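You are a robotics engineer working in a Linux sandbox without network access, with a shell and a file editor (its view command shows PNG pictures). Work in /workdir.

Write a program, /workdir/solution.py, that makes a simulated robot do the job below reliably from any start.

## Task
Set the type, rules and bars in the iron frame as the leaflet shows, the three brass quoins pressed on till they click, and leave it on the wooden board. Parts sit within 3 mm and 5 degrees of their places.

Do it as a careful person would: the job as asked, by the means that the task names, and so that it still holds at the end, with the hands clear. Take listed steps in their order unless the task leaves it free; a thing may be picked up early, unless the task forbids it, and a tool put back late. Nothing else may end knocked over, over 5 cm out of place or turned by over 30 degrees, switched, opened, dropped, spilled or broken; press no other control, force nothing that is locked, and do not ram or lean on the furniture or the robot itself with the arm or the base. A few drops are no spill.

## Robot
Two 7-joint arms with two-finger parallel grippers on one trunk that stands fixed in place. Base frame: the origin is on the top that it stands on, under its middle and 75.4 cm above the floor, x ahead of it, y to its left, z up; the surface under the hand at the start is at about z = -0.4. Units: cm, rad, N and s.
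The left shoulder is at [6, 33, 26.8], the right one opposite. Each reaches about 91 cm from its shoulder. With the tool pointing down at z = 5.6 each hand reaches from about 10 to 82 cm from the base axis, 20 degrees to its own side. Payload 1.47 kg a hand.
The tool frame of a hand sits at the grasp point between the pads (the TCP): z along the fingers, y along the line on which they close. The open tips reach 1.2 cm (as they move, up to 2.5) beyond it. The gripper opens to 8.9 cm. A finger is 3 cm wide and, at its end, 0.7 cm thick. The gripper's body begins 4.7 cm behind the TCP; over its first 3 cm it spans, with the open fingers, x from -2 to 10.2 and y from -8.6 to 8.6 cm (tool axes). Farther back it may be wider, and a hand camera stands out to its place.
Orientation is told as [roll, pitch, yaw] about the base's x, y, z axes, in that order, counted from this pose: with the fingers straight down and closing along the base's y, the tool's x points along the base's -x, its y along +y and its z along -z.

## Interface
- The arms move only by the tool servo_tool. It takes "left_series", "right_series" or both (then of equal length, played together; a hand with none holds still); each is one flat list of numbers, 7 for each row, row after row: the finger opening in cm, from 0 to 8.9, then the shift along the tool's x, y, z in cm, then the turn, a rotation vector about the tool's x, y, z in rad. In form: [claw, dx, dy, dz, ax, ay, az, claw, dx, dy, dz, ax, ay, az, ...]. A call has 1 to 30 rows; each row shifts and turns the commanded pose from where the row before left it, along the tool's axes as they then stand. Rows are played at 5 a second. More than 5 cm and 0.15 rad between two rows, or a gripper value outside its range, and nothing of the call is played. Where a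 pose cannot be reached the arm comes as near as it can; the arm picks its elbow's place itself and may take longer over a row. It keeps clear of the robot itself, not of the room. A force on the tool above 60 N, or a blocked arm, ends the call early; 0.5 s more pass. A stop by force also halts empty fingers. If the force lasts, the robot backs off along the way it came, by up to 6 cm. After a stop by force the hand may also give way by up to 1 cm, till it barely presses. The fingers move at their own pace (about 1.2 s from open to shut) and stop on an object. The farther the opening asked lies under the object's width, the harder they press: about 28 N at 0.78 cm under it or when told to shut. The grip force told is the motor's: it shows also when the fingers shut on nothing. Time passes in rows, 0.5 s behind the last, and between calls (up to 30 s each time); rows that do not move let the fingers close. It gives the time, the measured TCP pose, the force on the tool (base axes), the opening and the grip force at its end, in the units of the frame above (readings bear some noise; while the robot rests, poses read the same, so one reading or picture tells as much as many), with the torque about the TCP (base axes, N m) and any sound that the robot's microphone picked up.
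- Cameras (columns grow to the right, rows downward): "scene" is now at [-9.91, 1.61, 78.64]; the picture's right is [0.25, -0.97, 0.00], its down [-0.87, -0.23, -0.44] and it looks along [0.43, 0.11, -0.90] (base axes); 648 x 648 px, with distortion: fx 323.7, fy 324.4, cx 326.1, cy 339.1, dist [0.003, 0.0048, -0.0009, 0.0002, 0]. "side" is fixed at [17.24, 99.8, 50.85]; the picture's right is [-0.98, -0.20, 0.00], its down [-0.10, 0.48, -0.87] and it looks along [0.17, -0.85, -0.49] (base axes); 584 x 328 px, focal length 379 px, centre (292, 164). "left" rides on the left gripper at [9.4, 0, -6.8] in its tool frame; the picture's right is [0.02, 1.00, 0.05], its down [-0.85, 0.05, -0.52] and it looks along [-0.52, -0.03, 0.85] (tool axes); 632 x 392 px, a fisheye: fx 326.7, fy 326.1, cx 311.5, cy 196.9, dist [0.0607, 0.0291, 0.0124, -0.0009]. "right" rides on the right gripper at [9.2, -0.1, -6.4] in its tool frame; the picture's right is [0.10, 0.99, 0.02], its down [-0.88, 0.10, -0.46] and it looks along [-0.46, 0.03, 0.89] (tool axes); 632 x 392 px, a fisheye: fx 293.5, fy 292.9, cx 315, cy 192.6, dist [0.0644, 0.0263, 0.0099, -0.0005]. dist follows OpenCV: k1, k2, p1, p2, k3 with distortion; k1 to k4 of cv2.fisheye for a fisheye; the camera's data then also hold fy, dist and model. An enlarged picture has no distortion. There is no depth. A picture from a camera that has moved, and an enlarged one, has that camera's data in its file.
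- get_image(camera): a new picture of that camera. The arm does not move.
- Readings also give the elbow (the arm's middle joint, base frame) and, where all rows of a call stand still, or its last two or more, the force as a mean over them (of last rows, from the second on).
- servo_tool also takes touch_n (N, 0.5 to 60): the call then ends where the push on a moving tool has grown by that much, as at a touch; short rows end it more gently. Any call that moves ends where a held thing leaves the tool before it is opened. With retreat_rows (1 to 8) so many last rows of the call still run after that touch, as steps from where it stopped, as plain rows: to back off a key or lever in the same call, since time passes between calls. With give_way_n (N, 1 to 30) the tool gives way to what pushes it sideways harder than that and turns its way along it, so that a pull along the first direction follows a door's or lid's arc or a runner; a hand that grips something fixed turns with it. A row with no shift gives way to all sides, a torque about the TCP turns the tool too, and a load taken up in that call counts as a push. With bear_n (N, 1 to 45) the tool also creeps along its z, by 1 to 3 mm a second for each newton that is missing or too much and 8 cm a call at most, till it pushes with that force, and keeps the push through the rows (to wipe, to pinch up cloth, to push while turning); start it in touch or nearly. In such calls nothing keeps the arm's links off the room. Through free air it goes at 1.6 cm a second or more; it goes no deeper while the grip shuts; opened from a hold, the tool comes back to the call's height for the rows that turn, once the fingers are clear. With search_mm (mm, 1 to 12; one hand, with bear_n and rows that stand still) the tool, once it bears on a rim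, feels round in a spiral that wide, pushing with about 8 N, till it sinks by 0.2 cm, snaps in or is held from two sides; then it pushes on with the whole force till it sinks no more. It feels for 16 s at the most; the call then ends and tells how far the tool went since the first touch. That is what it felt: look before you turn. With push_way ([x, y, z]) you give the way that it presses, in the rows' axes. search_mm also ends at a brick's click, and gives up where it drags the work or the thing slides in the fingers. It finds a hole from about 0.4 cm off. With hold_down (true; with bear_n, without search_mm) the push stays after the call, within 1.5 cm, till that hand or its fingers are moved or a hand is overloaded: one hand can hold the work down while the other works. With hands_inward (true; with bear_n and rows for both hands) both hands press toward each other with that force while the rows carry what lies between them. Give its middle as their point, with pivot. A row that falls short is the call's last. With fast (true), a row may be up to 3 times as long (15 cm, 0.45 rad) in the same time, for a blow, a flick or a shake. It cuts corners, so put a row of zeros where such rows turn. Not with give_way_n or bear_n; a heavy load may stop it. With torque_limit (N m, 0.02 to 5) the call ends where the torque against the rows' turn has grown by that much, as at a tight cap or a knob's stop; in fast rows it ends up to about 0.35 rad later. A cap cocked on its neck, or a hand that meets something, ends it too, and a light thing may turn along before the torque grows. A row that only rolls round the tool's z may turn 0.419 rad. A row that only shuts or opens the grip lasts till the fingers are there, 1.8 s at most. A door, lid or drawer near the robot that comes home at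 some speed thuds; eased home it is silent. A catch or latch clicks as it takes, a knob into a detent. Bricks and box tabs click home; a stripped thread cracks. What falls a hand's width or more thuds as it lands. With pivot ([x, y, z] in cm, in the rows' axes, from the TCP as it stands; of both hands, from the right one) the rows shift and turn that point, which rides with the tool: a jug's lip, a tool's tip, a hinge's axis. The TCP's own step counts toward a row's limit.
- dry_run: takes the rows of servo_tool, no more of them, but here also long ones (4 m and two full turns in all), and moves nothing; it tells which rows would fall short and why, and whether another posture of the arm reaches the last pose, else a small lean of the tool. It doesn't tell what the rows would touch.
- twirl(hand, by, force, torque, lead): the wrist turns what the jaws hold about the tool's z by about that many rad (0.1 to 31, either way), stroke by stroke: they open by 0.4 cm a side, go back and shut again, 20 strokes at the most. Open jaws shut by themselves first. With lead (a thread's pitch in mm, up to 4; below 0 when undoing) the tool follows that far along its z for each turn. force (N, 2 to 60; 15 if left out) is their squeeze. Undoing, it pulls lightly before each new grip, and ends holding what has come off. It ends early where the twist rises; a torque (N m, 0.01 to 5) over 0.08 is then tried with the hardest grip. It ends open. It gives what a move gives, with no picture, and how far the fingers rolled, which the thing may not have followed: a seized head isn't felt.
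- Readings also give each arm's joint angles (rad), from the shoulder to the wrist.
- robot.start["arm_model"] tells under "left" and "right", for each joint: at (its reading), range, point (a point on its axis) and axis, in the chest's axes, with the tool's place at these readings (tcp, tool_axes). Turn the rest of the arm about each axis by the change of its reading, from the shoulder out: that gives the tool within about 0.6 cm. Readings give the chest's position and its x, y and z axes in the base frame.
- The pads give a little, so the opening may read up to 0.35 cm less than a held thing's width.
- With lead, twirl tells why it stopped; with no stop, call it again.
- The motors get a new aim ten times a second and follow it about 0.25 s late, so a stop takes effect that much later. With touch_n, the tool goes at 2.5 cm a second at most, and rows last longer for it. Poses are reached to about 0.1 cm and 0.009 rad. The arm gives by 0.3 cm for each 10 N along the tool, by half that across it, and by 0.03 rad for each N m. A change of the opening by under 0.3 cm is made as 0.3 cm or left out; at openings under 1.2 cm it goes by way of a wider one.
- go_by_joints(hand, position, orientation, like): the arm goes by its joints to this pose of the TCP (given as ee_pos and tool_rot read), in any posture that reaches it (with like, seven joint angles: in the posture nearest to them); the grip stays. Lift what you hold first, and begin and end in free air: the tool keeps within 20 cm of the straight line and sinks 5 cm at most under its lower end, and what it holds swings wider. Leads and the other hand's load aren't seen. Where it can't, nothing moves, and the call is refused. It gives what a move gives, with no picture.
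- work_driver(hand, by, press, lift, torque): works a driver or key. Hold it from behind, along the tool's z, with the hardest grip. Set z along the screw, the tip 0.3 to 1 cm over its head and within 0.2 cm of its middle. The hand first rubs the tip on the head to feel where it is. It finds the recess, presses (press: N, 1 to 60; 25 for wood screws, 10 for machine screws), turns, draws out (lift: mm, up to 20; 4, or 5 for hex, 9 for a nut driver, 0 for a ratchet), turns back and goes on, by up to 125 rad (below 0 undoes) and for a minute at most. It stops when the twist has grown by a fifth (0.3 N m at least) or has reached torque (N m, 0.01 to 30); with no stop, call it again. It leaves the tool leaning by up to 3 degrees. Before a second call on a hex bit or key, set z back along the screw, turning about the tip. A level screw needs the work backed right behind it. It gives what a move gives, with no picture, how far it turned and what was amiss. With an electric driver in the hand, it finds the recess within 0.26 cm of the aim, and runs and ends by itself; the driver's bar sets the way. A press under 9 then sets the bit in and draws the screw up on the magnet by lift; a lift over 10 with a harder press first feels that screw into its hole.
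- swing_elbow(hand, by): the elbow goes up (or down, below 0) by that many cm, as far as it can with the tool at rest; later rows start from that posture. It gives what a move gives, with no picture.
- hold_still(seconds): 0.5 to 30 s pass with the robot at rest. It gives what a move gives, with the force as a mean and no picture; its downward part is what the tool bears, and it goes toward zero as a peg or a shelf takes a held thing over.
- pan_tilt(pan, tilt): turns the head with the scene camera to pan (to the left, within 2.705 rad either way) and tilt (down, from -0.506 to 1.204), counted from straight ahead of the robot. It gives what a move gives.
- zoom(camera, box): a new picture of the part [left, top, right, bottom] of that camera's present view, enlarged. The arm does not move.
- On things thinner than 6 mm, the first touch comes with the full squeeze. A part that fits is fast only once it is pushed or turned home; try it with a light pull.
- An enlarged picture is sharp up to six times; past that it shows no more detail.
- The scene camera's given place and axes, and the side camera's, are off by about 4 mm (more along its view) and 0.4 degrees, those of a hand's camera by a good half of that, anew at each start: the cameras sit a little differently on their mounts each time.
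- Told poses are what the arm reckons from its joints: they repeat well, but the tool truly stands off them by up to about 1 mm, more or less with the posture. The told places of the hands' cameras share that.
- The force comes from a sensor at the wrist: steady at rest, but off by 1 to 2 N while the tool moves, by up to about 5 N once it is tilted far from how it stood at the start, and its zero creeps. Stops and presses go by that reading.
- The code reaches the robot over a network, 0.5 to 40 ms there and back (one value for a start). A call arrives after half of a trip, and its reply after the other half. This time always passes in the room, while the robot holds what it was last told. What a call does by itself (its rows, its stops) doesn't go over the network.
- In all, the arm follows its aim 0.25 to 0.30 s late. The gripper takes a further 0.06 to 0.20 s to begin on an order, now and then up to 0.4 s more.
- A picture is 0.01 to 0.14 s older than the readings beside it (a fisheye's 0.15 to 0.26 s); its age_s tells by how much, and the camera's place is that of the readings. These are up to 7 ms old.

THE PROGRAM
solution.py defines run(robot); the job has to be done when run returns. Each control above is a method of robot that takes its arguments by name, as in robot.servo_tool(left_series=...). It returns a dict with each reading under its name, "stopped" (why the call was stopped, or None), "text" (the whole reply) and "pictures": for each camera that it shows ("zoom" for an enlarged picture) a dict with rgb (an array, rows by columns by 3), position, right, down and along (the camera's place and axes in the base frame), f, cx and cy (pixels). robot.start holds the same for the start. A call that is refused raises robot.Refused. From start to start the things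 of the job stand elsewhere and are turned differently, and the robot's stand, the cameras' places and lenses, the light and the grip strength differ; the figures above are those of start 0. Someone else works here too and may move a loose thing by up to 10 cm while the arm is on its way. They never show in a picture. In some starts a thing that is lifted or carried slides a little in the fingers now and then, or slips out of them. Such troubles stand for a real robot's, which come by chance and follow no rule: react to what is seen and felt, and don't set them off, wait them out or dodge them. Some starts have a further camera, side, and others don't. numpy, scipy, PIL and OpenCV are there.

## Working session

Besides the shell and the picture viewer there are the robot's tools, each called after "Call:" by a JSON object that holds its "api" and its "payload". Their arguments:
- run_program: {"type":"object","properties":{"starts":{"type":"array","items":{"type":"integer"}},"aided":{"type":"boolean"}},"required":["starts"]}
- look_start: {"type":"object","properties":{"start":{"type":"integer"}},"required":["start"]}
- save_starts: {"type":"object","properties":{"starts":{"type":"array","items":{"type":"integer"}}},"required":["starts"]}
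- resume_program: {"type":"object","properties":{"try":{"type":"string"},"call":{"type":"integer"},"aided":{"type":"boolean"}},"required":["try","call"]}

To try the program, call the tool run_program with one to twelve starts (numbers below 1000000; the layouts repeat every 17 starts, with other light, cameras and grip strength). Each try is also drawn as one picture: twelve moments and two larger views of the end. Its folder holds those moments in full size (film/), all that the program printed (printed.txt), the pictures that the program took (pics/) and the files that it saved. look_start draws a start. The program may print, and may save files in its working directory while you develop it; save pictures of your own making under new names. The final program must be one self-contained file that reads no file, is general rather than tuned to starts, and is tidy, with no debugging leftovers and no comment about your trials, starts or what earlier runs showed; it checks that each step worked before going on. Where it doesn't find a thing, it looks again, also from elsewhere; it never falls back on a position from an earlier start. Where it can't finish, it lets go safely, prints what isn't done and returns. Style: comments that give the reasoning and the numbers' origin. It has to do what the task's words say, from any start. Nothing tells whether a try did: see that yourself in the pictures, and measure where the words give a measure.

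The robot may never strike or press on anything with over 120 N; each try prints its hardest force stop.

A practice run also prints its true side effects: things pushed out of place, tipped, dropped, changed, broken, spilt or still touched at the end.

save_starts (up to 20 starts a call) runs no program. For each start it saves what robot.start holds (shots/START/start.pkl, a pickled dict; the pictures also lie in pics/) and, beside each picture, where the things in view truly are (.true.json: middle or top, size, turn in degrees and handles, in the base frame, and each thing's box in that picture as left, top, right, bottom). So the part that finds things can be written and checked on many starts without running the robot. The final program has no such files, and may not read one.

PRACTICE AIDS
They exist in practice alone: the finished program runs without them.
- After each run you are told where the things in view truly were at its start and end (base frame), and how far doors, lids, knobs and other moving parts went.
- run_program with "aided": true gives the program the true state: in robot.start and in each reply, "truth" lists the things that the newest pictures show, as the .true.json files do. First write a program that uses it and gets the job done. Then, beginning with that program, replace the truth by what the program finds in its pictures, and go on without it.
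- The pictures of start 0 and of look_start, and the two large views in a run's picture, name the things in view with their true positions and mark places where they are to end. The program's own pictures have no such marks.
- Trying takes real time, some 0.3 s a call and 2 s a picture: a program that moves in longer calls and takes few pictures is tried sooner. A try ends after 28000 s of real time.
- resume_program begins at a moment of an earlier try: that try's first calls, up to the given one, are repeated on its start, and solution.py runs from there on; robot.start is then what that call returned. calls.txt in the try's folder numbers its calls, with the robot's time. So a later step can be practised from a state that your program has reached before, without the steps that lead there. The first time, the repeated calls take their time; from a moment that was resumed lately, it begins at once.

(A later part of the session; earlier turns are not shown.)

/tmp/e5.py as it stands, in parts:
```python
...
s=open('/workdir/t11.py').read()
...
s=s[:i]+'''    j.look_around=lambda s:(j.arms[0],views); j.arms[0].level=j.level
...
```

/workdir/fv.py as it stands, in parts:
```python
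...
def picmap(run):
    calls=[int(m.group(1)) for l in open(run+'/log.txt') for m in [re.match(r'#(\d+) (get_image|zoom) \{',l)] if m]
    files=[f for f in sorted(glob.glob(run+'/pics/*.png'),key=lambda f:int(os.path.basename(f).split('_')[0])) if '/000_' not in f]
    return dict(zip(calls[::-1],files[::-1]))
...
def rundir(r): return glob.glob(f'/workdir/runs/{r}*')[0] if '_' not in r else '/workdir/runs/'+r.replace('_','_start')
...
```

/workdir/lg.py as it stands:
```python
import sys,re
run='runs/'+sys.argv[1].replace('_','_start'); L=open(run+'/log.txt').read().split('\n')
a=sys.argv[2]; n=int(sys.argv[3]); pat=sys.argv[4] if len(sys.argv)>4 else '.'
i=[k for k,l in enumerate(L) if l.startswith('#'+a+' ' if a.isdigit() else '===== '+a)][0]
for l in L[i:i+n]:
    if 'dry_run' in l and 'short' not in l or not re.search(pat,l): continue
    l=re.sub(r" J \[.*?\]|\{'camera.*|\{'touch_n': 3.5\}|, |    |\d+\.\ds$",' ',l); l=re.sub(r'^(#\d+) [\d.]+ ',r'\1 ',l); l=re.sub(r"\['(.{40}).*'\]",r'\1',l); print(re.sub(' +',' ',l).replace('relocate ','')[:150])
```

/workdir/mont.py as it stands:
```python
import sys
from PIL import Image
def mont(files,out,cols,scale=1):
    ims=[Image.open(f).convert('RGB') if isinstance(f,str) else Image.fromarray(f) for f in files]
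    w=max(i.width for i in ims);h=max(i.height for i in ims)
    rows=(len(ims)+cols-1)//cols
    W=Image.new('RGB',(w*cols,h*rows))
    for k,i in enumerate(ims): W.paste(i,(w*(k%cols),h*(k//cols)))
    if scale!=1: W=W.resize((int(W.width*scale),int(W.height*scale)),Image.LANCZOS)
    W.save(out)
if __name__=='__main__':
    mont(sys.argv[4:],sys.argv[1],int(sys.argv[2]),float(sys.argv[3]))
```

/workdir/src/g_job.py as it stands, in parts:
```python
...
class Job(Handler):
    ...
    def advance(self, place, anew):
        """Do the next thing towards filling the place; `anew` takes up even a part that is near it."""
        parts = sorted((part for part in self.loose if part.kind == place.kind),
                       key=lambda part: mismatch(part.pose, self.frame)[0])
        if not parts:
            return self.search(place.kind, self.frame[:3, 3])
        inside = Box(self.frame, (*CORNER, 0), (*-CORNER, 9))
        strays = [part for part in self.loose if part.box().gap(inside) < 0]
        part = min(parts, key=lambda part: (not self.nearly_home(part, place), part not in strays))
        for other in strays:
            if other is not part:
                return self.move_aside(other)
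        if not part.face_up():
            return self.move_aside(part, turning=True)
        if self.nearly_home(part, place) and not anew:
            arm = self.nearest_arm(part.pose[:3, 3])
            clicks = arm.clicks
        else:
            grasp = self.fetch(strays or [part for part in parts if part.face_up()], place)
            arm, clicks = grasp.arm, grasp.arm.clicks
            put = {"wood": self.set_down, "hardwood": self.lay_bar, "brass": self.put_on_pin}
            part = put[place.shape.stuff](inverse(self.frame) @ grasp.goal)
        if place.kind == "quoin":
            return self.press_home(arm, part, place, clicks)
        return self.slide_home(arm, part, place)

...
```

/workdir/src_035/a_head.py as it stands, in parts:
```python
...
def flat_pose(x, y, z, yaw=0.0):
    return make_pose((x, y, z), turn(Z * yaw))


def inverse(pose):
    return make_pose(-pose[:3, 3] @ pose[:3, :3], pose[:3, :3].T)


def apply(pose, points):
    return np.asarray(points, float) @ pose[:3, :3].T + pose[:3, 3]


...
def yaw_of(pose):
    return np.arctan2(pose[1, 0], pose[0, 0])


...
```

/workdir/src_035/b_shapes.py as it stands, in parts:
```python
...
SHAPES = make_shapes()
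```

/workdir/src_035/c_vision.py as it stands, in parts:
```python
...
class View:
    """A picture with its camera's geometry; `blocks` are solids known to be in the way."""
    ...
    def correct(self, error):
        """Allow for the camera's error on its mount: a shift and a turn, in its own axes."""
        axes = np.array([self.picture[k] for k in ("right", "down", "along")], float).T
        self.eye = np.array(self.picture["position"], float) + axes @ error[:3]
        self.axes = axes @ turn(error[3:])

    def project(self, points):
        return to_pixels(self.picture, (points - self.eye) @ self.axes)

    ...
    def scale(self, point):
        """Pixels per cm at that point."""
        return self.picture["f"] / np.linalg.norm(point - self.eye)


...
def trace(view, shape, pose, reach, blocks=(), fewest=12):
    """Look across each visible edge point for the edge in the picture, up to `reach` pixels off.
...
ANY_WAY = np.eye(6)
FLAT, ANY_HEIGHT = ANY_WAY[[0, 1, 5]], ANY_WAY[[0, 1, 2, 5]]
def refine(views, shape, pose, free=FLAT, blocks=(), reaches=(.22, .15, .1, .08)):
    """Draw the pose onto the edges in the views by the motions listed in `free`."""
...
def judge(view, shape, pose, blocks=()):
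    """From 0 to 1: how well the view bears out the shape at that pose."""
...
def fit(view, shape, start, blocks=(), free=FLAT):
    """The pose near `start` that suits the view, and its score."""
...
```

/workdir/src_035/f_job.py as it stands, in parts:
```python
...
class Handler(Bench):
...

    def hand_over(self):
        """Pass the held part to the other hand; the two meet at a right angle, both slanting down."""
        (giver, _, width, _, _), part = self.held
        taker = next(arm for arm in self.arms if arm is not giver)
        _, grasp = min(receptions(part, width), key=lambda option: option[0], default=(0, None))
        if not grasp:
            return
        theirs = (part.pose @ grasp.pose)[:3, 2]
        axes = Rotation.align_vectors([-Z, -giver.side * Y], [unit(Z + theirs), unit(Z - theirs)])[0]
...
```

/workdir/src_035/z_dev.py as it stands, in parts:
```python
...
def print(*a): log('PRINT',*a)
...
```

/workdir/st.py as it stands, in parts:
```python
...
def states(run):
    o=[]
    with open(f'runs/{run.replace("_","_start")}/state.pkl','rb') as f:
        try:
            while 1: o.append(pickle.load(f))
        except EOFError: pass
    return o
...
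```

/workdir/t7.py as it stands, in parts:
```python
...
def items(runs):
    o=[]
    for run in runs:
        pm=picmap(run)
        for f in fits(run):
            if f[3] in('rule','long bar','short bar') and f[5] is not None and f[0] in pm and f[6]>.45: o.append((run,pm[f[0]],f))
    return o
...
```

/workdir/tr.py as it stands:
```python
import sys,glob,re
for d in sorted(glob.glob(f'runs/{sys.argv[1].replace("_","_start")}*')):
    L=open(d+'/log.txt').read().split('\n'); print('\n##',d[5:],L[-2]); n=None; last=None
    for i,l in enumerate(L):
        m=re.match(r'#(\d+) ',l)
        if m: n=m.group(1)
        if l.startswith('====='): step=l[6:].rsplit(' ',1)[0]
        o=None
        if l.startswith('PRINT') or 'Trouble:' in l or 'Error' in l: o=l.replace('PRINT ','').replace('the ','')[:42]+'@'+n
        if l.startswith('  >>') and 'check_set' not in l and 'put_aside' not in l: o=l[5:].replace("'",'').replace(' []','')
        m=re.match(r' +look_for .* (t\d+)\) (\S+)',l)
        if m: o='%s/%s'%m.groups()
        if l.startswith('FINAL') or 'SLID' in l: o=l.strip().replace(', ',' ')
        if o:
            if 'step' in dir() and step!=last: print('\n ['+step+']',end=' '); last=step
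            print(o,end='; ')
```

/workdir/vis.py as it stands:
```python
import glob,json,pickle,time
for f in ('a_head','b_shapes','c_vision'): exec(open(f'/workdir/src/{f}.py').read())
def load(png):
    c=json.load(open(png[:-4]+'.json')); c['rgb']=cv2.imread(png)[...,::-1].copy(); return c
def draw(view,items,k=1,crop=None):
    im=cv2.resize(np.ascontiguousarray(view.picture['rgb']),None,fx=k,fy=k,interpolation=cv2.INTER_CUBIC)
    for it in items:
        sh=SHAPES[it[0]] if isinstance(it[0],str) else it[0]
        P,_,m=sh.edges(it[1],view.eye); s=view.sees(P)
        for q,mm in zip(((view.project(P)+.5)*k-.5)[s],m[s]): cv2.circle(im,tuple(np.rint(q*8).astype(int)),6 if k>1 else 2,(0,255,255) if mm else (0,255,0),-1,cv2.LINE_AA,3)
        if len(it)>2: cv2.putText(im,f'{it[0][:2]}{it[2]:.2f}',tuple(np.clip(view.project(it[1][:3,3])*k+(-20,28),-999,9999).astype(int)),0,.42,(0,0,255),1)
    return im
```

Call:
{"api": "run_program", "payload": {"starts": [238,239,241,243,245,247,248,250,252,254]}}

```text
start 238: the program ran to its end; ended at 1657 s after 755 calls; force stops 0; side effects: none; picture: runs/036_start238/film.png
truly, at the start (base frame, cm): iron frame middle [30.3, 12.7, 1.5], turned -98.0 degrees; wooden board top [32.2, 12.4, -0.4], turned -98.0 degrees; wooden rule middle [36.5, -11.3, 1.7], turned -103.0 degrees; star ornament middle [36.1, 34.3, 1.7], turned -2.0 degrees; wood letter n middle [43.3, 48.3, 1.7], turned -86.0 degrees; wood letter e middle [35.2, 39.1, 1.7], turned 103.0 degrees; wood letter p middle [37.2, 48.3, 1.7], turned -109.0 degrees; wood letter o middle [40.3, 27.1, 1.7], turned -92.0 degrees; star ornament middle [28.9, 35.6, 1.7], turned 64.0 degrees; wooden rule middle [34.4, -8.6, 1.7],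 turned 75.0 degrees; wood letter o middle [43.1, 38.1, 1.7], turned 131.0 degrees; wood letter i middle [26.1, 29.7, 1.7], turned -98.0 degrees; wood letter d middle [46.6, 15.9, 1.7], turned 82.0 degrees; wood letter u middle [12.0, 41.9, 0.8], turned -104.0 degrees; wood letter t middle [45.5, 22.3, 1.7], turned 42.0 degrees; wood letter s middle [28.6, 42.1, 1.7], turned -95.0 degrees
truly, at the end (base frame, cm): iron frame middle [30.3, 12.7, 1.5], turned -97.0 degrees; wooden board top [32.2, 12.4, -0.4], turned -98.0 degrees; wooden rule middle [36.1, -7.7, 1.7], turned -101.0 degrees; star ornament middle [35.5, 20.7, 2.2], turned 83.0 degrees; wood letter n middle [35.1, 18.0, 2.2], turned -97.0 degrees; wood letter e middle [34.7, 15.1, 2.2], turned -97.0 degrees; wood letter p middle [34.4, 12.5, 2.2], turned -97.0 degrees; wood letter o middle [34.0, 9.5, 2.2], turned -97.0 degrees; star ornament middle [33.6, 6.9, 2.2], turned 83.0 degrees; wooden rule middle [23.4, -20.8, 1.7], turned -180.0 degrees; wood letter o middle [43.0, 38.0, 1.7], turned 131.0 degrees; wood letter i middle [25.9, 49.5, 1.7], turned -46.0 degrees; wood letter d middle [46.6, 15.9, 1.7], turned 82.0 degrees; wood letter u middle [12.0, 41.9, 0.8], turned -104.0 degrees; wood letter t middle [45.4, 22.3, 1.7], turned 42.0 degrees; wood letter s middle [24.9, 41.4, 1.7], turned -5.0 degrees
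set 7

start 239: the program ran to its end; ended at 1784 s after 1103 calls; force stops 0; side effects: none; picture: runs/036_start239/film.png
truly, at the start (base frame, cm): iron frame middle [27.2, -17.5, 0.9], turned -91.0 degrees; wooden board top [29.1, -17.5, -1.0], turned -91.0 degrees; wooden rule middle [37.3, -37.1, 1.0], turned 83.0 degrees; star ornament middle [35.3, 0.6, 1.0], turned -30.0 degrees; wood letter n middle [38.0, 8.9, 1.0], turned -166.0 degrees; wood letter e middle [3.0, 17.1, 0.2], turned -134.0 degrees; wood letter p middle [28.8, 11.6, 1.0], turned 16.0 degrees; wood letter o middle [41.6, -4.3, 1.0], turned -39.0 degrees; star ornament middle [21.3, 4.6, 1.0], turned -54.0 degrees; wooden rule middle [34.3, -39.2, 1.0], turned 89.0 degrees; wood letter o middle [38.4, 15.2, 1.0], turned 150.0 degrees; wood letter i middle [21.3, -1.6, 1.0], turned -91.0 degrees; wood letter d middle [28.8, -1.7, 1.0], turned -91.0 degrees; wood letter u middle [11.1, 9.3, 0.2], turned 12.0 degrees; wood letter t middle [26.5, 16.8, 1.0], turned -79.0 degrees; wood letter s middle [40.2, -10.3, 1.0], turned 98.0 degrees
truly, at the end (base frame, cm): iron frame middle [27.2, -17.5, 0.9], turned -91.0 degrees; wooden board top [29.1, -17.5, -1.0], turned -91.0 degrees; wooden rule middle [33.9, -15.9, 1.5], turned 89.0 degrees; star ornament middle [31.3, -22.8, 1.5], turned 89.0 degrees; wood letter n middle [31.4, -11.6, 1.5], turned 89.0 degrees; wood letter e middle [31.4, -14.5, 1.5], turned -91.0 degrees; wood letter p middle [31.3, -17.1, 1.5], turned -91.0 degrees; wood letter o middle [31.3, -20.2, 1.5], turned -91.0 degrees; star ornament middle [31.5, -8.9, 1.5], turned -91.0 degrees; wooden rule middle [28.9, -15.8, 1.5], turned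 89.0 degrees; wood letter o middle [26.4, -9.4, 1.5], turned 89.0 degrees; wood letter i middle [26.4, -11.7, 1.5], turned -91.0 degrees; wood letter d middle [26.4, -13.9, 1.5], turned -91.0 degrees; wood letter u middle [26.3, -17.0, 1.5], turned -91.0 degrees; wood letter t middle [26.3, -19.8, 1.5], turned -91.0 degrees; wood letter s middle [26.3, -22.5, 1.5], turned 89.0 degrees
set 20

start 241: the program ran to its end; ended at 1562 s after 1015 calls; force stops 0; side effects: none; picture: runs/036_start241/film.png
truly, at the start (base frame, cm): iron frame middle [27.5, 2.7, 1.8], turned -86.0 degrees; wooden board top [29.5, 2.9, 0.0], turned -86.0 degrees; wooden rule middle [38.8, -19.8, 2.0], turned 104.0 degrees; star ornament middle [28.2, 26.6, 2.0], turned -49.0 degrees; wood letter n middle [35.7, 38.0, 2.0], turned -96.0 degrees; wood letter e middle [35.5, 25.5, 2.0], turned 47.0 degrees; wood letter p middle [41.4, 14.7, 2.0], turned 95.0 degrees; wood letter o middle [17.8, 35.6, 2.0], turned 21.0 degrees; star ornament middle [20.0, 26.2, 2.0], turned -96.0 degrees; wooden rule middle [35.4, -20.1, 2.0], turned 99.0 degrees; wood letter o middle [35.9, 19.3, 2.0], turned 6.0 degrees; wood letter i middle [20.1, 18.3, 2.0], turned -86.0 degrees; wood letter d middle [28.0, 18.8, 2.0], turned -86.0 degrees; wood letter u middle [32.4, 31.4, 2.0], turned -169.0 degrees; wood letter t middle [19.3, 30.7, 2.0], turned 101.0 degrees; wood letter s middle [42.2, 6.3, 2.0], turned 76.0 degrees
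truly, at the end (base frame, cm): iron frame middle [27.5, 2.7, 1.8], turned -86.0 degrees; wooden board top [29.5, 2.9, 0.0], turned -86.0 degrees; wooden rule middle [24.1, 4.2, 2.5], turned 94.0 degrees; star ornament middle [31.1, 11.6, 2.5], turned -86.0 degrees; wood letter n middle [31.3, 8.9, 2.5], turned -86.0 degrees; wood letter e middle [31.5, 6.0, 2.5], turned -86.0 degrees; wood letter p middle [31.6, 3.4, 2.5], turned -86.0 degrees; wood letter o middle [26.2, 10.8, 2.5], turned -86.0 degrees; star ornament middle [32.0, -2.3, 2.5], turned -86.0 degrees; wooden rule middle [29.1, 4.5, 2.5], turned 94.0 degrees; wood letter o middle [31.8, 0.4, 2.5], turned -86.0 degrees; wood letter i middle [26.3, 8.5, 2.5], turned 94.0 degrees; wood letter d middle [26.5, 6.2, 2.5], turned -86.0 degrees; wood letter u middle [26.6, 3.2, 2.5], turned -86.0 degrees; wood letter t middle [26.8, 0.3, 2.5], turned -86.0 degrees; wood letter s middle [27.0, -2.4, 2.5], turned 94.0 degrees
set 20

start 243: the program ran to its end; ended at 1478 s after 894 calls; force stops 0; side effects: none; picture: runs/036_start243/film.png
truly, at the start (base frame, cm): iron frame middle [27.6, -7.7, 1.4], turned -89.0 degrees; wooden board top [29.5, -7.6, -0.5], turned -89.0 degrees; wooden rule middle [39.8, -28.6, 1.5], turned 104.0 degrees; star ornament middle [28.3, 14.4, 1.5], turned 31.0 degrees; wood letter n middle [37.3, 20.6, 1.5], turned -90.0 degrees; wood letter e middle [39.5, -0.5, 1.5], turned -173.0 degrees; wood letter p middle [19.8, 27.9, 1.5], turned -100.0 degrees; wood letter o middle [40.6, 7.9, 1.5], turned -88.0 degrees; star ornament middle [21.3, 16.3, 1.5], turned -118.0 degrees; wooden rule middle [34.4, -30.7, 1.5], turned 94.0 degrees;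 wood letter o middle [34.9, 29.0, 1.5], turned -107.0 degrees; wood letter i middle [21.2, 8.4, 1.5], turned -89.0 degrees; wood letter d middle [35.8, 8.7, 1.5], turned 104.0 degrees; wood letter u middle [28.4, 28.7, 1.5], turned -173.0 degrees; wood letter t middle [22.0, 21.7, 1.5], turned 36.0 degrees; wood letter s middle [29.7, 20.2, 1.5], turned 163.0 degrees
truly, at the end (base frame, cm): iron frame middle [27.7, -7.6, 1.4], turned -89.0 degrees; wooden board top [29.5, -7.6, -0.5], turned -89.0 degrees; wooden rule middle [24.3, -6.0, 2.0], turned 91.0 degrees; star ornament middle [31.7, 1.1, 2.0], turned 91.0 degrees; wood letter n middle [31.8, -1.6, 2.0], turned -89.0 degrees; wood letter e middle [31.8, -4.5, 2.0], turned -89.0 degrees; wood letter p middle [31.8, -7.2, 2.0], turned -89.0 degrees; wood letter o middle [31.9, -10.2, 2.0], turned -89.0 degrees; star ornament middle [31.9, -12.9, 2.0], turned -89.0 degrees; wooden rule middle [29.3, -5.9, 2.0], turned 91.0 degrees; wood letter o middle [26.7, 0.4, 2.0], turned -89.0 degrees; wood letter i middle [26.8, -1.9, 2.0], turned -89.0 degrees; wood letter d middle [26.8, -4.1, 2.0], turned -89.0 degrees; wood letter u middle [26.8, -7.2, 2.0], turned -89.0 degrees; wood letter t middle [26.9, -10.0, 2.0], turned -89.0 degrees; wood letter s middle [26.9, -12.7, 2.0], turned 91.0 degrees
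set 20

start 245: the program ran to its end; ended at 1703 s after 986 calls; force stops 0; side effects: none; picture: runs/036_start245/film.png
truly, at the start (base frame, cm): iron frame middle [28.5, 4.7, 1.2], turned -91.0 degrees; wooden board top [30.5, 4.7, -0.7], turned -91.0 degrees; wooden rule middle [39.5, -17.9, 1.4], turned 89.0 degrees; star ornament middle [29.1, 26.0, 1.4], turned 97.0 degrees; wood letter n middle [37.6, 32.4, 1.4], turned -178.0 degrees; wood letter e middle [43.5, 4.6, 1.4], turned 173.0 degrees; wood letter p middle [43.7, 16.1, 1.4], turned 80.0 degrees; wood letter o middle [39.0, 19.7, 1.4], turned 95.0 degrees; star ornament middle [20.6, 27.4, 1.4], turned 76.0 degrees; wooden rule middle [35.7, -16.7, 1.4], turned 89.0 degrees; wood letter o middle [21.2, 38.8, 1.4], turned 33.0 degrees; wood letter i middle [22.4, 20.4, 1.4], turned -91.0 degrees; wood letter d middle [30.3, 20.2, 1.4], turned -91.0 degrees; wood letter u middle [39.3, 39.4, 1.4], turned -178.0 degrees; wood letter t middle [39.9, 25.8, 1.4], turned -98.0 degrees; wood letter s middle [21.0, 32.4, 1.4], turned -117.0 degrees
truly, at the end (base frame, cm): iron frame middle [28.5, 4.7, 1.2], turned -91.0 degrees; wooden board top [30.5, 4.7, -0.7], turned -91.0 degrees; wooden rule middle [25.2, 6.5, 1.9], turned 89.0 degrees; star ornament middle [32.9, 13.3, 1.9], turned 89.0 degrees; wood letter n middle [32.8, 10.6, 1.9], turned 89.0 degrees; wood letter e middle [32.7, 7.7, 1.9], turned -91.0 degrees; wood letter p middle [32.7, 5.0, 1.9], turned -91.0 degrees; wood letter o middle [32.6, 2.0, 1.9], turned 89.0 degrees; star ornament middle [32.6, -0.7, 1.9], turned 89.0 degrees; wooden rule middle [30.2, 6.4, 1.9], turned 89.0 degrees; wood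 letter o middle [27.9, 12.8, 1.9], turned -91.0 degrees; wood letter i middle [27.8, 10.5, 1.9], turned -91.0 degrees; wood letter d middle [27.8, 8.3, 1.9], turned -91.0 degrees; wood letter u middle [27.7, 5.3, 1.9], turned -91.0 degrees; wood letter t middle [27.6, 2.4, 1.9], turned -91.0 degrees; wood letter s middle [27.6, -0.3, 1.9], turned -91.0 degrees
set 20

start 247: the program ran to its end; ended at 1174 s after 805 calls; force stops 0; side effects: none; picture: runs/036_start247/film.png
truly, at the start (base frame, cm): iron frame middle [27.1, 2.2, 1.3], turned -91.0 degrees; wooden board top [29.1, 2.1, -0.5], turned -91.0 degrees; wooden rule middle [38.9, -21.3, 1.5], turned -81.0 degrees; star ornament middle [29.5, 24.7, 1.5], turned 150.0 degrees; wood letter n middle [39.3, 6.5, 1.5], turned -105.0 degrees; wood letter e middle [28.4, 32.1, 1.5], turned 82.0 degrees; wood letter p middle [38.5, 30.8, 1.5], turned 113.0 degrees; wood letter o middle [36.6, 19.8, 1.5], turned 161.0 degrees; star ornament middle [20.3, 25.4, 1.5], turned -82.0 degrees; wooden rule middle [34.8, -19.6, 1.5], turned 94.0 degrees; wood letter o middle [35.8, 36.9, 1.5], turned -23.0 degrees; wood letter i middle [21.1, 18.5, 1.5], turned -91.0 degrees; wood letter d middle [40.4, 13.0, 1.5], turned -80.0 degrees; wood letter u middle [19.4, 38.2, 1.5], turned -79.0 degrees; wood letter t middle [41.0, 17.5, 1.5], turned 71.0 degrees; wood letter s middle [20.4, 31.5, 1.5], turned 82.0 degrees
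truly, at the end (base frame, cm): iron frame middle [27.2, 2.2, 1.3], turned -91.0 degrees; wooden board top [29.1, 2.1, -0.5], turned -91.0 degrees; wooden rule middle [23.9, 3.9, 2.0], turned -91.0 degrees; star ornament middle [31.5, 10.7, 2.0], turned 89.0 degrees; wood letter n middle [31.4, 8.0, 2.0], turned -91.0 degrees; wood letter e middle [31.4, 5.1, 2.0], turned -91.0 degrees; wood letter p middle [31.3, 2.5, 2.0], turned -91.0 degrees; wood letter o middle [31.3, -0.6, 2.0], turned 89.0 degrees; star ornament middle [31.2, -3.2, 2.0], turned -91.0 degrees; wooden rule middle [28.9, 3.8, 2.0], turned 89.0 degrees; wood letter o middle [26.5, 10.3, 2.0], turned -91.0 degrees; wood letter i middle [26.4, 8.0, 2.0], turned -91.0 degrees; wood letter d middle [26.4, 5.7, 2.0], turned -91.0 degrees; wood letter u middle [26.3, 2.7, 2.0], turned -91.0 degrees; wood letter t middle [26.3, -0.2, 2.0], turned -91.0 degrees; wood letter s middle [26.2, -2.9, 2.0], turned 89.0 degrees
set 20

start 248: the program ran to its end; ended at 1633 s after 1001 calls; force stops 0; side effects: none; picture: runs/036_start248/film.png
truly, at the start (base frame, cm): iron frame middle [30.5, 4.6, 0.9], turned -80.0 degrees; wooden board top [32.4, 4.9, -0.9], turned -80.0 degrees; wooden rule middle [44.8, -16.2, 1.1], turned 104.0 degrees; star ornament middle [28.6, 27.7, 1.1], turned 37.0 degrees; wood letter n middle [16.6, 35.9, 1.1], turned -65.0 degrees; wood letter e middle [27.1, 33.2, 1.1], turned -85.0 degrees; wood letter p middle [43.5, 10.6, 1.1], turned -100.0 degrees; wood letter o middle [37.6, 21.1, 1.1], turned -52.0 degrees; star ornament middle [21.6, 26.9, 1.1], turned -128.0 degrees; wooden rule middle [40.5, -15.1, 1.1], turned 88.0 degrees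; wood letter o middle [42.0, 21.8, 1.1], turned 173.0 degrees; wood letter i middle [21.9, 19.5, 1.1], turned -80.0 degrees; wood letter d middle [29.2, 20.8, 1.1], turned -80.0 degrees; wood letter u middle [25.6, 40.5, 1.1], turned 132.0 degrees; wood letter t middle [36.1, 33.9, 1.1], turned 160.0 degrees; wood letter s middle [19.8, 31.9, 1.1], turned 100.0 degrees
truly, at the end (base frame, cm): iron frame middle [30.6, 4.7, 0.9], turned -80.0 degrees; wooden board top [32.4, 4.9, -0.9], turned -80.0 degrees; wooden rule middle [27.0, 5.8, 1.6], turned 100.0 degrees; star ornament middle [33.2, 13.9, 1.6], turned 100.0 degrees; wood letter n middle [33.7, 11.3, 1.6], turned 100.0 degrees; wood letter e middle [34.2, 8.4, 1.6], turned -80.0 degrees; wood letter p middle [34.6, 5.8, 1.6], turned -80.0 degrees; wood letter o middle [35.1, 2.8, 1.6], turned -80.0 degrees; star ornament middle [35.6, 0.2, 1.6], turned -80.0 degrees; wooden rule middle [36.9, 7.5, 1.6], turned 100.0 degrees; wood letter o middle [28.4, 12.5, 1.6], turned -80.0 degrees; wood letter i middle [28.8, 10.3, 1.6], turned -80.0 degrees; wood letter d middle [29.2, 8.0, 1.6], turned -80.0 degrees; wood letter u middle [29.7, 5.0, 1.6], turned -80.0 degrees; wood letter t middle [30.2, 2.2, 1.6], turned -80.0 degrees; wood letter s middle [30.6, -0.4, 1.6], turned 100.0 degrees
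set 20

start 250: the program ran to its end; ended at 1444 s after 919 calls; force stops 0; side effects: none; picture: runs/036_start250/film.png
truly, at the start (base frame, cm): iron frame middle [28.8, -4.5, 1.7], turned -89.0 degrees; wooden board top [30.8, -4.5, -0.2], turned -89.0 degrees; wooden rule middle [40.6, -23.9, 1.9], turned 89.0 degrees; star ornament middle [29.9, 16.7, 1.9], turned 102.0 degrees; wood letter n middle [43.6, 2.5, 1.9], turned -125.0 degrees; wood letter e middle [3.1, 22.0, 1.0], turned 150.0 degrees; wood letter p middle [22.7, 29.2, 1.9], turned 11.0 degrees; wood letter o middle [36.9, 12.2, 1.9], turned 176.0 degrees; star ornament middle [20.7, 19.2, 1.9], turned 107.0 degrees; wooden rule middle [37.3, -27.5, 1.9], turned -100.0 degrees; wood letter o middle [37.3, 27.3, 1.9], turned 25.0 degrees; wood letter i middle [22.1, 10.6, 1.9], turned -89.0 degrees; wood letter d middle [30.0, 10.8, 1.9], turned -89.0 degrees; wood letter u middle [37.2, 18.2, 1.9], turned -91.0 degrees; wood letter t middle [28.9, 30.0, 1.9], turned -144.0 degrees; wood letter s middle [29.8, 22.7, 1.9], turned 35.0 degrees
truly, at the end (base frame, cm): iron frame middle [28.9, -4.5, 1.7], turned -89.0 degrees; wooden board top [30.8, -4.5, -0.2], turned -89.0 degrees; wooden rule middle [35.5, -2.7, 2.4], turned 91.0 degrees; star ornament middle [32.9, 4.2, 2.4], turned 91.0 degrees; wood letter n middle [32.9, 1.5, 2.4], turned -89.0 degrees; wood letter e middle [33.0, -1.3, 2.4], turned -89.0 degrees; wood letter p middle [33.0, -4.0, 2.4], turned -89.0 degrees; wood letter o middle [33.1, -7.0, 2.4], turned 91.0 degrees; star ornament middle [33.1, -9.7, 2.4], turned 91.0 degrees; wooden rule middle [25.5, -2.9, 2.4], turned -89.0 degrees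; wood letter o middle [27.9, 3.6, 2.4], turned -89.0 degrees; wood letter i middle [27.9, 1.3, 2.4], turned -89.0 degrees; wood letter d middle [28.0, -1.0, 2.4], turned -89.0 degrees; wood letter u middle [28.0, -4.0, 2.4], turned -89.0 degrees; wood letter t middle [28.1, -6.9, 2.4], turned -89.0 degrees; wood letter s middle [28.1, -9.5, 2.4], turned 91.0 degrees
set 20

start 252: the program ran to its end; ended at 1257 s after 797 calls; force stops 0; side effects: none; picture: runs/036_start252/film.png
truly, at the start (base frame, cm): iron frame middle [29.8, -1.7, 1.2], turned -83.0 degrees; wooden board top [31.7, -1.4, -0.7], turned -83.0 degrees; wooden rule middle [45.0, -22.0, 1.3], turned 107.0 degrees; star ornament middle [28.3, 21.9, 1.3], turned -74.0 degrees; wood letter n middle [34.5, 34.5, 1.3], turned 116.0 degrees; wood letter e middle [19.0, 25.6, 1.3], turned 85.0 degrees; wood letter p middle [20.8, 31.0, 1.3], turned -24.0 degrees; wood letter o middle [43.5, 3.9, 1.3], turned -140.0 degrees; star ornament middle [22.9, 19.5, 1.3], turned 65.0 degrees; wooden rule middle [40.1, -23.5, 1.3], turned 90.0 degrees; wood letter o middle [35.0, 26.5, 1.3], turned 71.0 degrees; wood letter i middle [21.8, 13.5, 1.3], turned -83.0 degrees; wood letter d middle [39.1, 13.7, 1.3], turned 144.0 degrees; wood letter u middle [26.0, 33.4, 1.3], turned -152.0 degrees; wood letter t middle [28.7, 27.9, 1.3], turned 11.0 degrees; wood letter s middle [37.3, 19.8, 1.3], turned -33.0 degrees
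truly, at the end (base frame, cm): iron frame middle [29.8, -1.6, 1.2], turned -83.0 degrees; wooden board top [31.7, -1.4, -0.7], turned -83.0 degrees; wooden rule middle [31.3, 0.2, 1.8], turned 97.0 degrees; star ornament middle [34.5, -6.4, 1.8], turned -83.0 degrees; wood letter n middle [33.3, 4.8, 1.8], turned 97.0 degrees; wood letter e middle [33.6, 1.9, 1.8], turned -83.0 degrees; wood letter p middle [33.9, -0.8, 1.8], turned -83.0 degrees; wood letter o middle [34.2, -3.8, 1.8], turned -83.0 degrees; star ornament middle [32.9, 7.5, 1.8], turned 97.0 degrees; wooden rule middle [26.3, -0.3, 1.8], turned -83.0 degrees; wood letter o middle [28.0, 6.3, 1.8], turned 97.0 degrees; wood letter i middle [28.3, 4.1, 1.8], turned -83.0 degrees; wood letter d middle [28.6, 1.8, 1.8], turned -83.0 degrees; wood letter u middle [28.9, -1.2, 1.8], turned -83.0 degrees; wood letter t middle [29.2, -4.1, 1.8], turned -83.0 degrees; wood letter s middle [29.5, -6.7, 1.8], turned -83.0 degrees
set 20

start 254: the program ran to its end; ended at 2701 s after 1355 calls; force stops 0; side effects: none; picture: runs/036_start254/film.png
truly, at the start (base frame, cm): iron frame middle [26.4, 9.2, 1.5], turned -105.0 degrees; wooden board top [28.2, 8.7, -0.4], turned -105.0 degrees; wooden rule middle [33.9, -12.7, 1.6], turned 61.0 degrees; star ornament middle [44.1, 20.3, 1.6], turned -104.0 degrees; wood letter n middle [42.7, 32.4, 1.6], turned 52.0 degrees; wood letter e middle [29.3, 37.4, 1.6], turned 121.0 degrees; wood letter p middle [36.7, 42.0, 1.6], turned 81.0 degrees; wood letter o middle [40.4, 5.0, 1.6], turned 47.0 degrees; star ornament middle [23.8, 32.7, 1.6], turned 94.0 degrees; wooden rule middle [28.1, -12.8, 1.6], turned 75.0 degrees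; wood letter o middle [39.0, 28.5, 1.6], turned -28.0 degrees; wood letter i middle [24.5, 25.5, 1.6], turned -105.0 degrees; wood letter d middle [42.5, 40.8, 1.6], turned -169.0 degrees; wood letter u middle [41.5, 13.1, 1.6], turned -178.0 degrees; wood letter t middle [27.6, 42.7, 1.6], turned 87.0 degrees; wood letter s middle [33.5, 33.3, 1.6], turned 10.0 degrees
truly, at the end (base frame, cm): iron frame middle [26.4, 9.2, 1.5], turned -105.0 degrees; wooden board top [28.2, 8.7, -0.4], turned -105.0 degrees; wooden rule middle [23.6, 11.7, 2.1], turned 75.0 degrees; star ornament middle [32.7, 16.5, 2.1], turned -105.0 degrees; wood letter n middle [32.0, 13.9, 2.1], turned 75.0 degrees; wood letter e middle [31.2, 11.1, 2.1], turned -105.0 degrees; wood letter p middle [30.5, 8.5, 2.1], turned -105.0 degrees; wood letter o middle [29.8, 5.6, 2.1], turned 75.0 degrees; star ornament middle [29.1, 3.0, 2.1], turned 75.0 degrees; wooden rule middle [28.5, 10.4, 2.1], turned 75.0 degrees; wood letter o middle [27.7, 17.2, 2.1], turned -105.0 degrees; wood letter i middle [27.1, 15.0, 2.1], turned -105.0 degrees; wood letter d middle [26.5, 12.8, 2.1], turned -105.0 degrees; wood letter u middle [25.7, 9.9, 2.1], turned -105.0 degrees; wood letter t middle [25.0, 7.1, 2.1], turned -105.0 degrees; wood letter s middle [24.3, 4.5, 2.1], turned -105.0 degrees
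set 17
```

```bash
cd /workdir && python3 tr.py 036 | sed -e 's/FINAL.*//' -e 's/FORCED DROP@[0-9]*; [a-zA-Z ]* did not come along/DROP/g' -e 's/move_aside/ma/g' -e 's/hand_over/ho/g'
```

```text
## 036_start238 real 2971 cpu 706

 [rule] fingers met something on way down to rule@258; t77/0.69; ma [rule]; looks at rule do not agree@312; t96/0.61; t12/0.61; t180/0.61; ma [rule]; ma [rule]; make_room [rule]; ma [rule]; drag_clear [rule]; t17/0.59; t12/0.61; t180/0.65; ma [rule]; ho; DROP@438; t165/0.51; t80/0.64; ma [rule]; ma [rule]; make_room [rule]; ma [I]; I is not where it was@524; t0/1.05; ma [rule]; ma [rule]; make_room [rule]; ma [I]; ma [rule]; ma [rule]; make_room [rule]; ma [S]; ma [rule]; ma [rule]; make_room [rule]; drag_clear [rule]; t90/0.84; ma [rule]; ho; DROP@620; t0/0.74; DROP@662; t90/0.85; ma [rule]; ho; DROP@738; 
## 036_start239 real 3078 cpu 368

 [star] DROP@96; t90/0.88; ma [star]; ho; 
 [P] DROP@266; t0/1.03; 
 [rule] DROP@405; t83/0.76; ma [rule]; ho; 
 [short bar] DROP@776; t90/0.85; ma [short bar]; ho; short bar did not come along@851; t90/0.86; ma [short bar]; ho; 
 [quoin] 
## 036_start241 real 2735 cpu 345

 [rule] DROP@61; t86/0.76; ma [rule]; looks at rule do not agree@109; t88/0.82; ma [rule]; ho; DROP@181; t90/0.87; ma [rule]; ho; 
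 [I] DROP@604; t90/0.81; ma [I]; ho; 
 [quoin] 
## 036_start243 real 2622 cpu 379

 [rule] DROP@51; t0/0.80; 
 [E] looks at E do not agree@218; t0/0.98; 
 [I] DROP@433; t1/1.02; 
 [S] DROP@593; t0/1.02; DROP@635; t0/1.04; 
 [quoin] 
## 036_start245 real 2963 cpu 445

 [rule] DROP@48; t7/0.61; t7/0.71; DROP@147; t172/0.61; t6/0.71; 
 [U] DROP@567; t0/1.02; 
 [quoin] DROP@799; t180/0.63; t0/0.70; 
## 036_start247 real 2066 cpu 217

 [U] DROP@388; t0/1.04; 
 [quoin] DROP@698; t46/0.68; ma [quoin]; ho; 
## 036_start248 real 2938 cpu 490

 [rule] DROP@55; t0/0.59; t1/0.56; t0/0.57; t1/0.65; 
 [N] DROP@249; t92/0.43; t0/0.93; 
 [long bar] DROP@751; t0/0.84; DROP@793; t9/0.80; 
 [quoin] 
## 036_start250 real 2532 cpu 323

 [O] DROP@244; t0/1.07; 
 [rule] DROP@325; t5/0.70; 
 [D] SLID D 0.33; 
 [long bar] DROP@603; t90/0.81; ma [long bar]; ho; DROP@653; t90/0.79; ma [long bar]; ho; 
 [quoin] 
## 036_start252 real 2237 cpu 275

 [rule] DROP@270; t90/0.79; ma [rule]; ho; 
 [U] U is not where it was@454; t0/1.04; 
 [long bar] DROP@624; t0/0.83; 
 [quoin] 
## 036_start254 real 4373 cpu 909

 [rule] DROP@65; t9/0.60; t8/0.67; 
 [P] SLID P 0.28; 
 [rule] DROP@366; t90/0.77; ma [rule]; ma [rule]; make_room [rule]; drag_clear [rule]; t90/0.80; ma [rule]; ho; 
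 [O] O did not come along@494; t0/1.06; 
 [long bar] DROP@729; t19/0.42; t57/0.46; t11/0.72; finger did not get behind long bar@862; t0/0.82; make_room [long bar]; drag_clear [long bar]; t0/0.82; make_room [long bar]; drag_clear [long bar]; t0/0.85; fingers did not close on long bar@927; t0/0.83; 
 [quoin] DROP@1023; t90/0.59; t90/0.69; ma [quoin]; ma [quoin]; quoin did not come along@1120; t90/0.66; t90/0.66; ma [quoin]; ma [quoin]; fingers did not close on quoin@1214; t90/0.64; ma [quoin]; ma [quoin]; fingers did not close on quoin@1259; t90/0.65; ma [quoin]; ma [quoin]; fingers did not close on quoin@1300; t90/0.69; ma [quoin]; ma [quoin]; DEV ABORT@1332; 
```

```bash
cd /workdir && python3 lg.py 036_238 248 36 | cut -c1-130; grep -n "get_image" runs/036_start238/log.txt | awk -F'[# ]' '$2>250 && $2<290{printf "%s ",$2}'
```

```text
#248 L [30.5 53.66 26.03] [0 0 130] F [-0.1 -0.3 -0.1] w 8.86 0.1 
 choose_grasp right h-105 tilt0 w0.8 o1.81 (33.62 -11.14 0.49 y74.6 t0) 
#251 R [33.6 -11.07 9.55] [0 0 -105] F [0.4 0.2 0.3] w 1.84 0.0 
#252 get_image 
 rule (34.29 -8.70 0.49 y74.7 t0) 0.79 d2.52 
 choose_grasp right h-105 tilt0 w0.8 o1.66 (34.29 -8.70 0.49 y74.7 t0) 
#254 R [34.25 -8.71 9.53] [0 0 -105] F [0.2 -0.3 0.3] w 1.84 0.0 
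#255 get_image 
 rule (34.27 -8.80 0.49 y74.7 t0) 0.77 d0.10 
 choose_grasp right h-105 tilt0 w0.8 o1.66 (34.27 -8.80 0.49 y74.7 t0) 
#256 R [34.26 -8.8 6.59] [0 0 -105] F [0.4 0.3 0.3] w 1.84 0.0 
#257 get_image 
 rule (34.16 -9.19 0.49 y74.7 t0) 0.75 d0.40 
 choose_grasp right h-105 tilt0 w0.8 o1.69 (34.16 -9.19 0.49 y74.7 t0) 
#258 R [34.26 -9.22 4.17] [0 0 -105] F [0.0 0.2 1.5] w 1.8 0.1 ["stopped in row 8 (right hand): the force on the tool changed by a
PRINT the fingers met something on the way down to the rule
===== rule 1
#259 L [30.51 53.64 26.03] [0 0 130] F [0.0 -0.3 -0.1] w 8.86 0.0 
#260 L [30.51 53.64 26.03] [0 0 130] F [0.0 -0.4 0.0] w 8.86 0.1 
#261 L [30.51 53.64 26.03] [0 0 130] F [-0.1 -0.4 -0.2] w 8.86 0.0 
#262 R [34.18 -9.23 4.15] [0 0 -105] F [0.3 0.3 0.4] w 2.12 0.1 
#263 R [34.2 -9.21 10.51] [0 0 -105] F [0.2 0.3 0.4] w 2.12 0.0 
#264 R [34.21 -9.21 10.5] [0 0 -105] F [0.2 0.3 0.3] w 8.89 0.1 
#265 L [30.51 53.64 26.03] [0 0 130] F [-0.1 -0.3 0.0] w 8.86 0.0 
#266 L [30.51 53.64 26.03] [0 0 130] F [-0.1 -0.2 -0.2] w 8.86 0.1 
#267 L [30.5 53.63 26.0] [0 0 130] F [0.0 -0.2 0.1] w 8.86 0.0 {'hand': 'left' 'position': [30.490725496620783 53.631933335887 26.
#268 L [37.71 37.79 25.94] [0 0 99] F [-0.1 -0.1 0.3] w 8.86 0.1 
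#269 R [37.7 -37.78 26.04] [0 0 -99] F [0.3 0.3 0.4] w 8.89 0.0 
#270 pan_tilt {'pan': 0.0 'tilt': 1.15} 
#271 get_image 
#272 zoom 
#273 zoom 
#274 zoom 
252 255 257 271 283 285 287 
```

```bash
cd /workdir && OMP_NUM_THREADS=1 python3 fv.py 036 238:257,238:-283,238:-285,238:-287 0.9 2; grep -h "look_for rule" runs/036_start238/log.txt | head -8
```

```text
    look_for rule (36.33 -9.14 2.14 y74.7 t77) 0.69 46.4s
    look_for rule (34.45 -10.70 3.01 y77.1 t96) 0.61 42.5s
    look_for rule (33.90 -8.40 0.48 y-105.3 t12) 0.61 39.0s
    look_for rule (34.39 -8.55 2.82 y74.7 t180) 0.61 37.0s
    look_for rule (34.96 -8.69 0.46 y-105.3 t17) 0.59 43.7s
    look_for rule (33.90 -8.42 0.54 y-105.4 t12) 0.61 40.5s
    look_for rule (34.39 -8.59 2.82 y74.7 t180) 0.65 37.5s
    look_for rule (32.19 24.29 2.73 y172.3 t165) 0.51 44.1s
```

View /workdir/v/a.png

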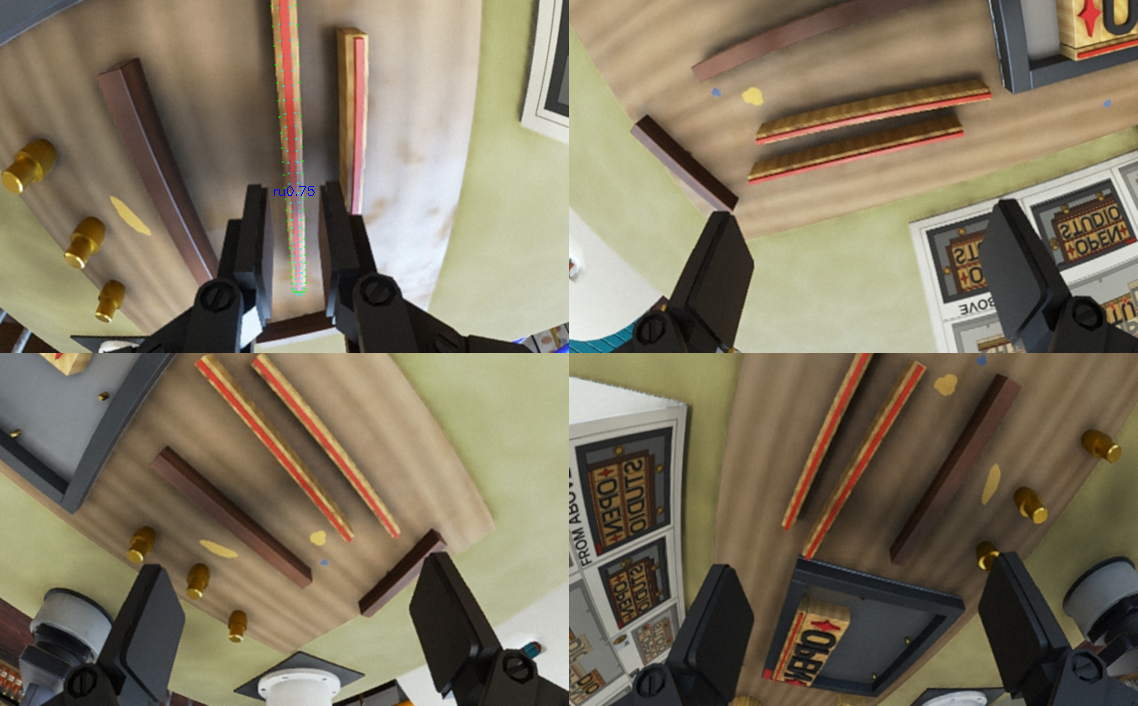

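```bash
cd /workdir && python3 lg.py 036_238 283 14 "relocate|look_for"; cat st.py; cat > t21.py <<'EOF'
from fv import *
from st import states
run=rundir('036_238'); n,st=[s for s in states('036_238') if s[0]<=283][-1]
print([(k,p[:3,3].round(2),np.degrees(yaw_of(p)).round(1)) for k,p in st['loose'] if k=='rule'])
pm=picmap(run); V=[]
for c in (283,285,287):
    v=View(load(pm[c])); v.correct(st['arms'][1]['camera_error']); V.append(v)
sh=SHAPES['rule']
for start in (flat_pose(34.3,-8.7,.49,np.radians(74.7)),flat_pose(36.5,-11.3,.49,np.radians(77))):
  for free in (FLAT,ANY_WAY):
    p=refine(V,sh,start,free,(),(.4,.28,.18,.12,.08)); print(p[:3,3].round(2),np.degrees(np.arccos(min(1,p[2,2]))).round(),[round(judge(v,sh,p),2) for v in V],[round(fit(v,sh,p)[1],2) for v in V],[(fit(v,sh,p)[0]-p)[:3,3].round(2) for v in V])
EOF
cat vis.py | head -8; OMP_NUM_THREADS=1 python3 t21.py
```

```text
 rule (36.51 -11.26 0.49 y76.9 t0) 0.74 d0.27 
 long bar (27.62 -9.29 0.49 y79.4 t0) 0.88 d0.37 
 look_for rule (36.33 -9.14 2.14 y74.7 t77) 0.69 
from t4 import *
def states(run):
    o=[]
    with open(f'runs/{run.replace("_","_start")}/state.pkl','rb') as f:
        try:
            while 1: o.append(pickle.load(f))
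        except EOFError: pass
    return o
def restore(st):
    j=setup(0)
    for k in('frame','board','level','head_error'): setattr(j,k,st[k])
    j.loose=[Part(*p) for p in st['loose']]; j.set=dict(zip(PLACES,[Part(*p) for p in st['set']]))
    j.fixtures[0]=Box(j.board @ make_pose((0, 16.5, 0), turn(-X * 0.25)), (-27, 0, -2), (27, 50, 45))
    for a,d in zip(j.arms,st['arms']): a.__dict__.update(d)
    return j
if __name__=='__main__':
    n,st=states(sys.argv[1])[int(sys.argv[2])]; j=restore(st); print(n,len(j.set),j.level,j.board[:3,3],j.frame[:3,3])
    for p in j.loose: q=inverse(j.frame)@p.pose; print(p.kind,q[:3,3].round(2),np.degrees(yaw_of(q)).round())
import glob,json,pickle,time
for f in ('a_head','b_shapes','c_vision'): exec(open(f'/workdir/src/{f}.py').read())
def load(png):
    c=json.load(open(png[:-4]+'.json')); c['rgb']=cv2.imread(png)[...,::-1].copy(); return c
def draw(view,items,k=1,crop=None):
    im=cv2.resize(np.ascontiguousarray(view.picture['rgb']),None,fx=k,fy=k,interpolation=cv2.INTER_CUBIC)
    for it in items:
        sh=SHAPES[it[0]] if isinstance(it[0],str) else it[0]
[('rule', array([ 36.78, -11.24,   0.49]), np.float64(78.0)), ('rule', array([ 33.62, -11.14,   0.49]), np.float64(74.6))]
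[34.35 -8.6   0.49] 0.0 [np.float64(0.65), np.float64(0.51), np.float64(0.54)] [np.float64(0.67), np.float64(0.52), np.float64(0.58)] [array([0.01, 0.03, 0.  ]), array([0.03, 0.07, 0.  ]), array([-0.03, -0.07,  0.  ])]
[34.33 -8.58  0.5 ] 1.0 [np.float64(0.63), np.float64(0.53), np.float64(0.55)] [np.float64(0.63), np.float64(0.52), np.float64(0.57)] [array([0.01, 0.03, 0.  ]), array([0.04, 0.05, 0.  ]), array([-0.03, -0.08,  0.  ])]
[ 36.51 -11.24   0.49] 0.0 [np.float64(0.75), np.float64(0.6), np.float64(0.7)] [np.float64(0.75), np.float64(0.61), np.float64(0.73)] [array([ 0.01, -0.03,  0.  ]), array([0.03, 0.12, 0.  ]), array([0.02, 0.12, 0.  ])]
[ 36.5  -11.24   0.52] 0.0 [np.float64(0.76), np.float64(0.61), np.float64(0.71)] [np.float64(0.75), np.float64(0.61), np.float64(0.73)] [array([-0.01, -0.02,  0.  ]), array([0.04, 0.13, 0.  ]), array([0.01, 0.09, 0.  ])]
```

```bash
cd /workdir && cat >> t21.py <<'EOF'
p=refine(V,sh,flat_pose(34.3,-8.7,.49,np.radians(74.7)),FLAT,(),(.4,.28,.18,.12,.08))
ims=[]
for v in V:
    reach=max(1.3,.08*v.scale(p[:3,3])); pts,ac,found,sure,mk,ins=trace(v,sh,p,reach)
    loc=apply(inverse(p),pts); sup=sure/(1+(found/reach)**4); G={}
    for l,s,f,u,m in zip(loc,sup,found,sure,mk): G.setdefault(('end%+d'%np.sign(l[0]) if abs(l[0])>7.85 else '%.1f,%.1f'%(l[1],l[2]))+'M'*int(m),[]).append((s,f,u))
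    print(round(reach,1),round(ins,2),' '.join('%s:%.2f/%+.1f'%(k,*np.mean(g,0)[:2]) for k,g in G.items()))
    c=v.project(apply(p,[(-6.5,0,1)]))[0].astype(int); x0,y0=max(0,c[0]-35),max(0,c[1]-30)
    im=cv2.resize(np.ascontiguousarray(v.picture['rgb'][y0:y0+60,x0:x0+70]),None,fx=5,fy=5,interpolation=cv2.INTER_CUBIC)
    for q,s in zip((v.project(pts)-(x0,y0)+.5)*5,sup): cv2.circle(im,tuple(q.astype(int)),1,(0,255,0) if s>.5 else (0,0,255),-1)
    ims.append(im)
cv2.imwrite('v/a.png',np.hstack(ims)[...,::-1])
EOF
OMP_NUM_THREADS=1 python3 t21.py | tail -3
```

```text
1.3 1.0 end+1:0.50/-0.8 0.4,2.0:0.88/-0.5 0.4,0.0:0.90/+0.4 end-1:0.37/-0.8 -0.4,2.0:0.70/-0.2 end+1M:0.29/-1.6 0.2,2.0M:0.71/+1.0 end-1M:0.13/-1.7 -0.2,2.3M:0.60/+0.8
1.3 0.98 end+1:0.60/-0.9 0.4,2.0:0.33/-0.9 end-1:0.29/-0.8 -0.4,2.0:0.93/-0.4 -0.4,0.0:0.85/+0.4 end+1M:0.00/-1.8 0.2,2.3M:0.76/+0.9 end-1M:0.14/-1.7 -0.2,2.0M:0.17/+0.2
1.3 1.0 end+1:0.47/-0.6 0.4,2.0:0.45/-0.8 end-1:0.57/+0.0 -0.4,2.0:0.94/-0.1 -0.4,0.0:0.73/+0.6 end+1M:0.00/-1.8 0.2,2.3M:0.93/+0.5 end-1M:0.00/-1.8 -0.2,2.0M:0.05/-0.8
```

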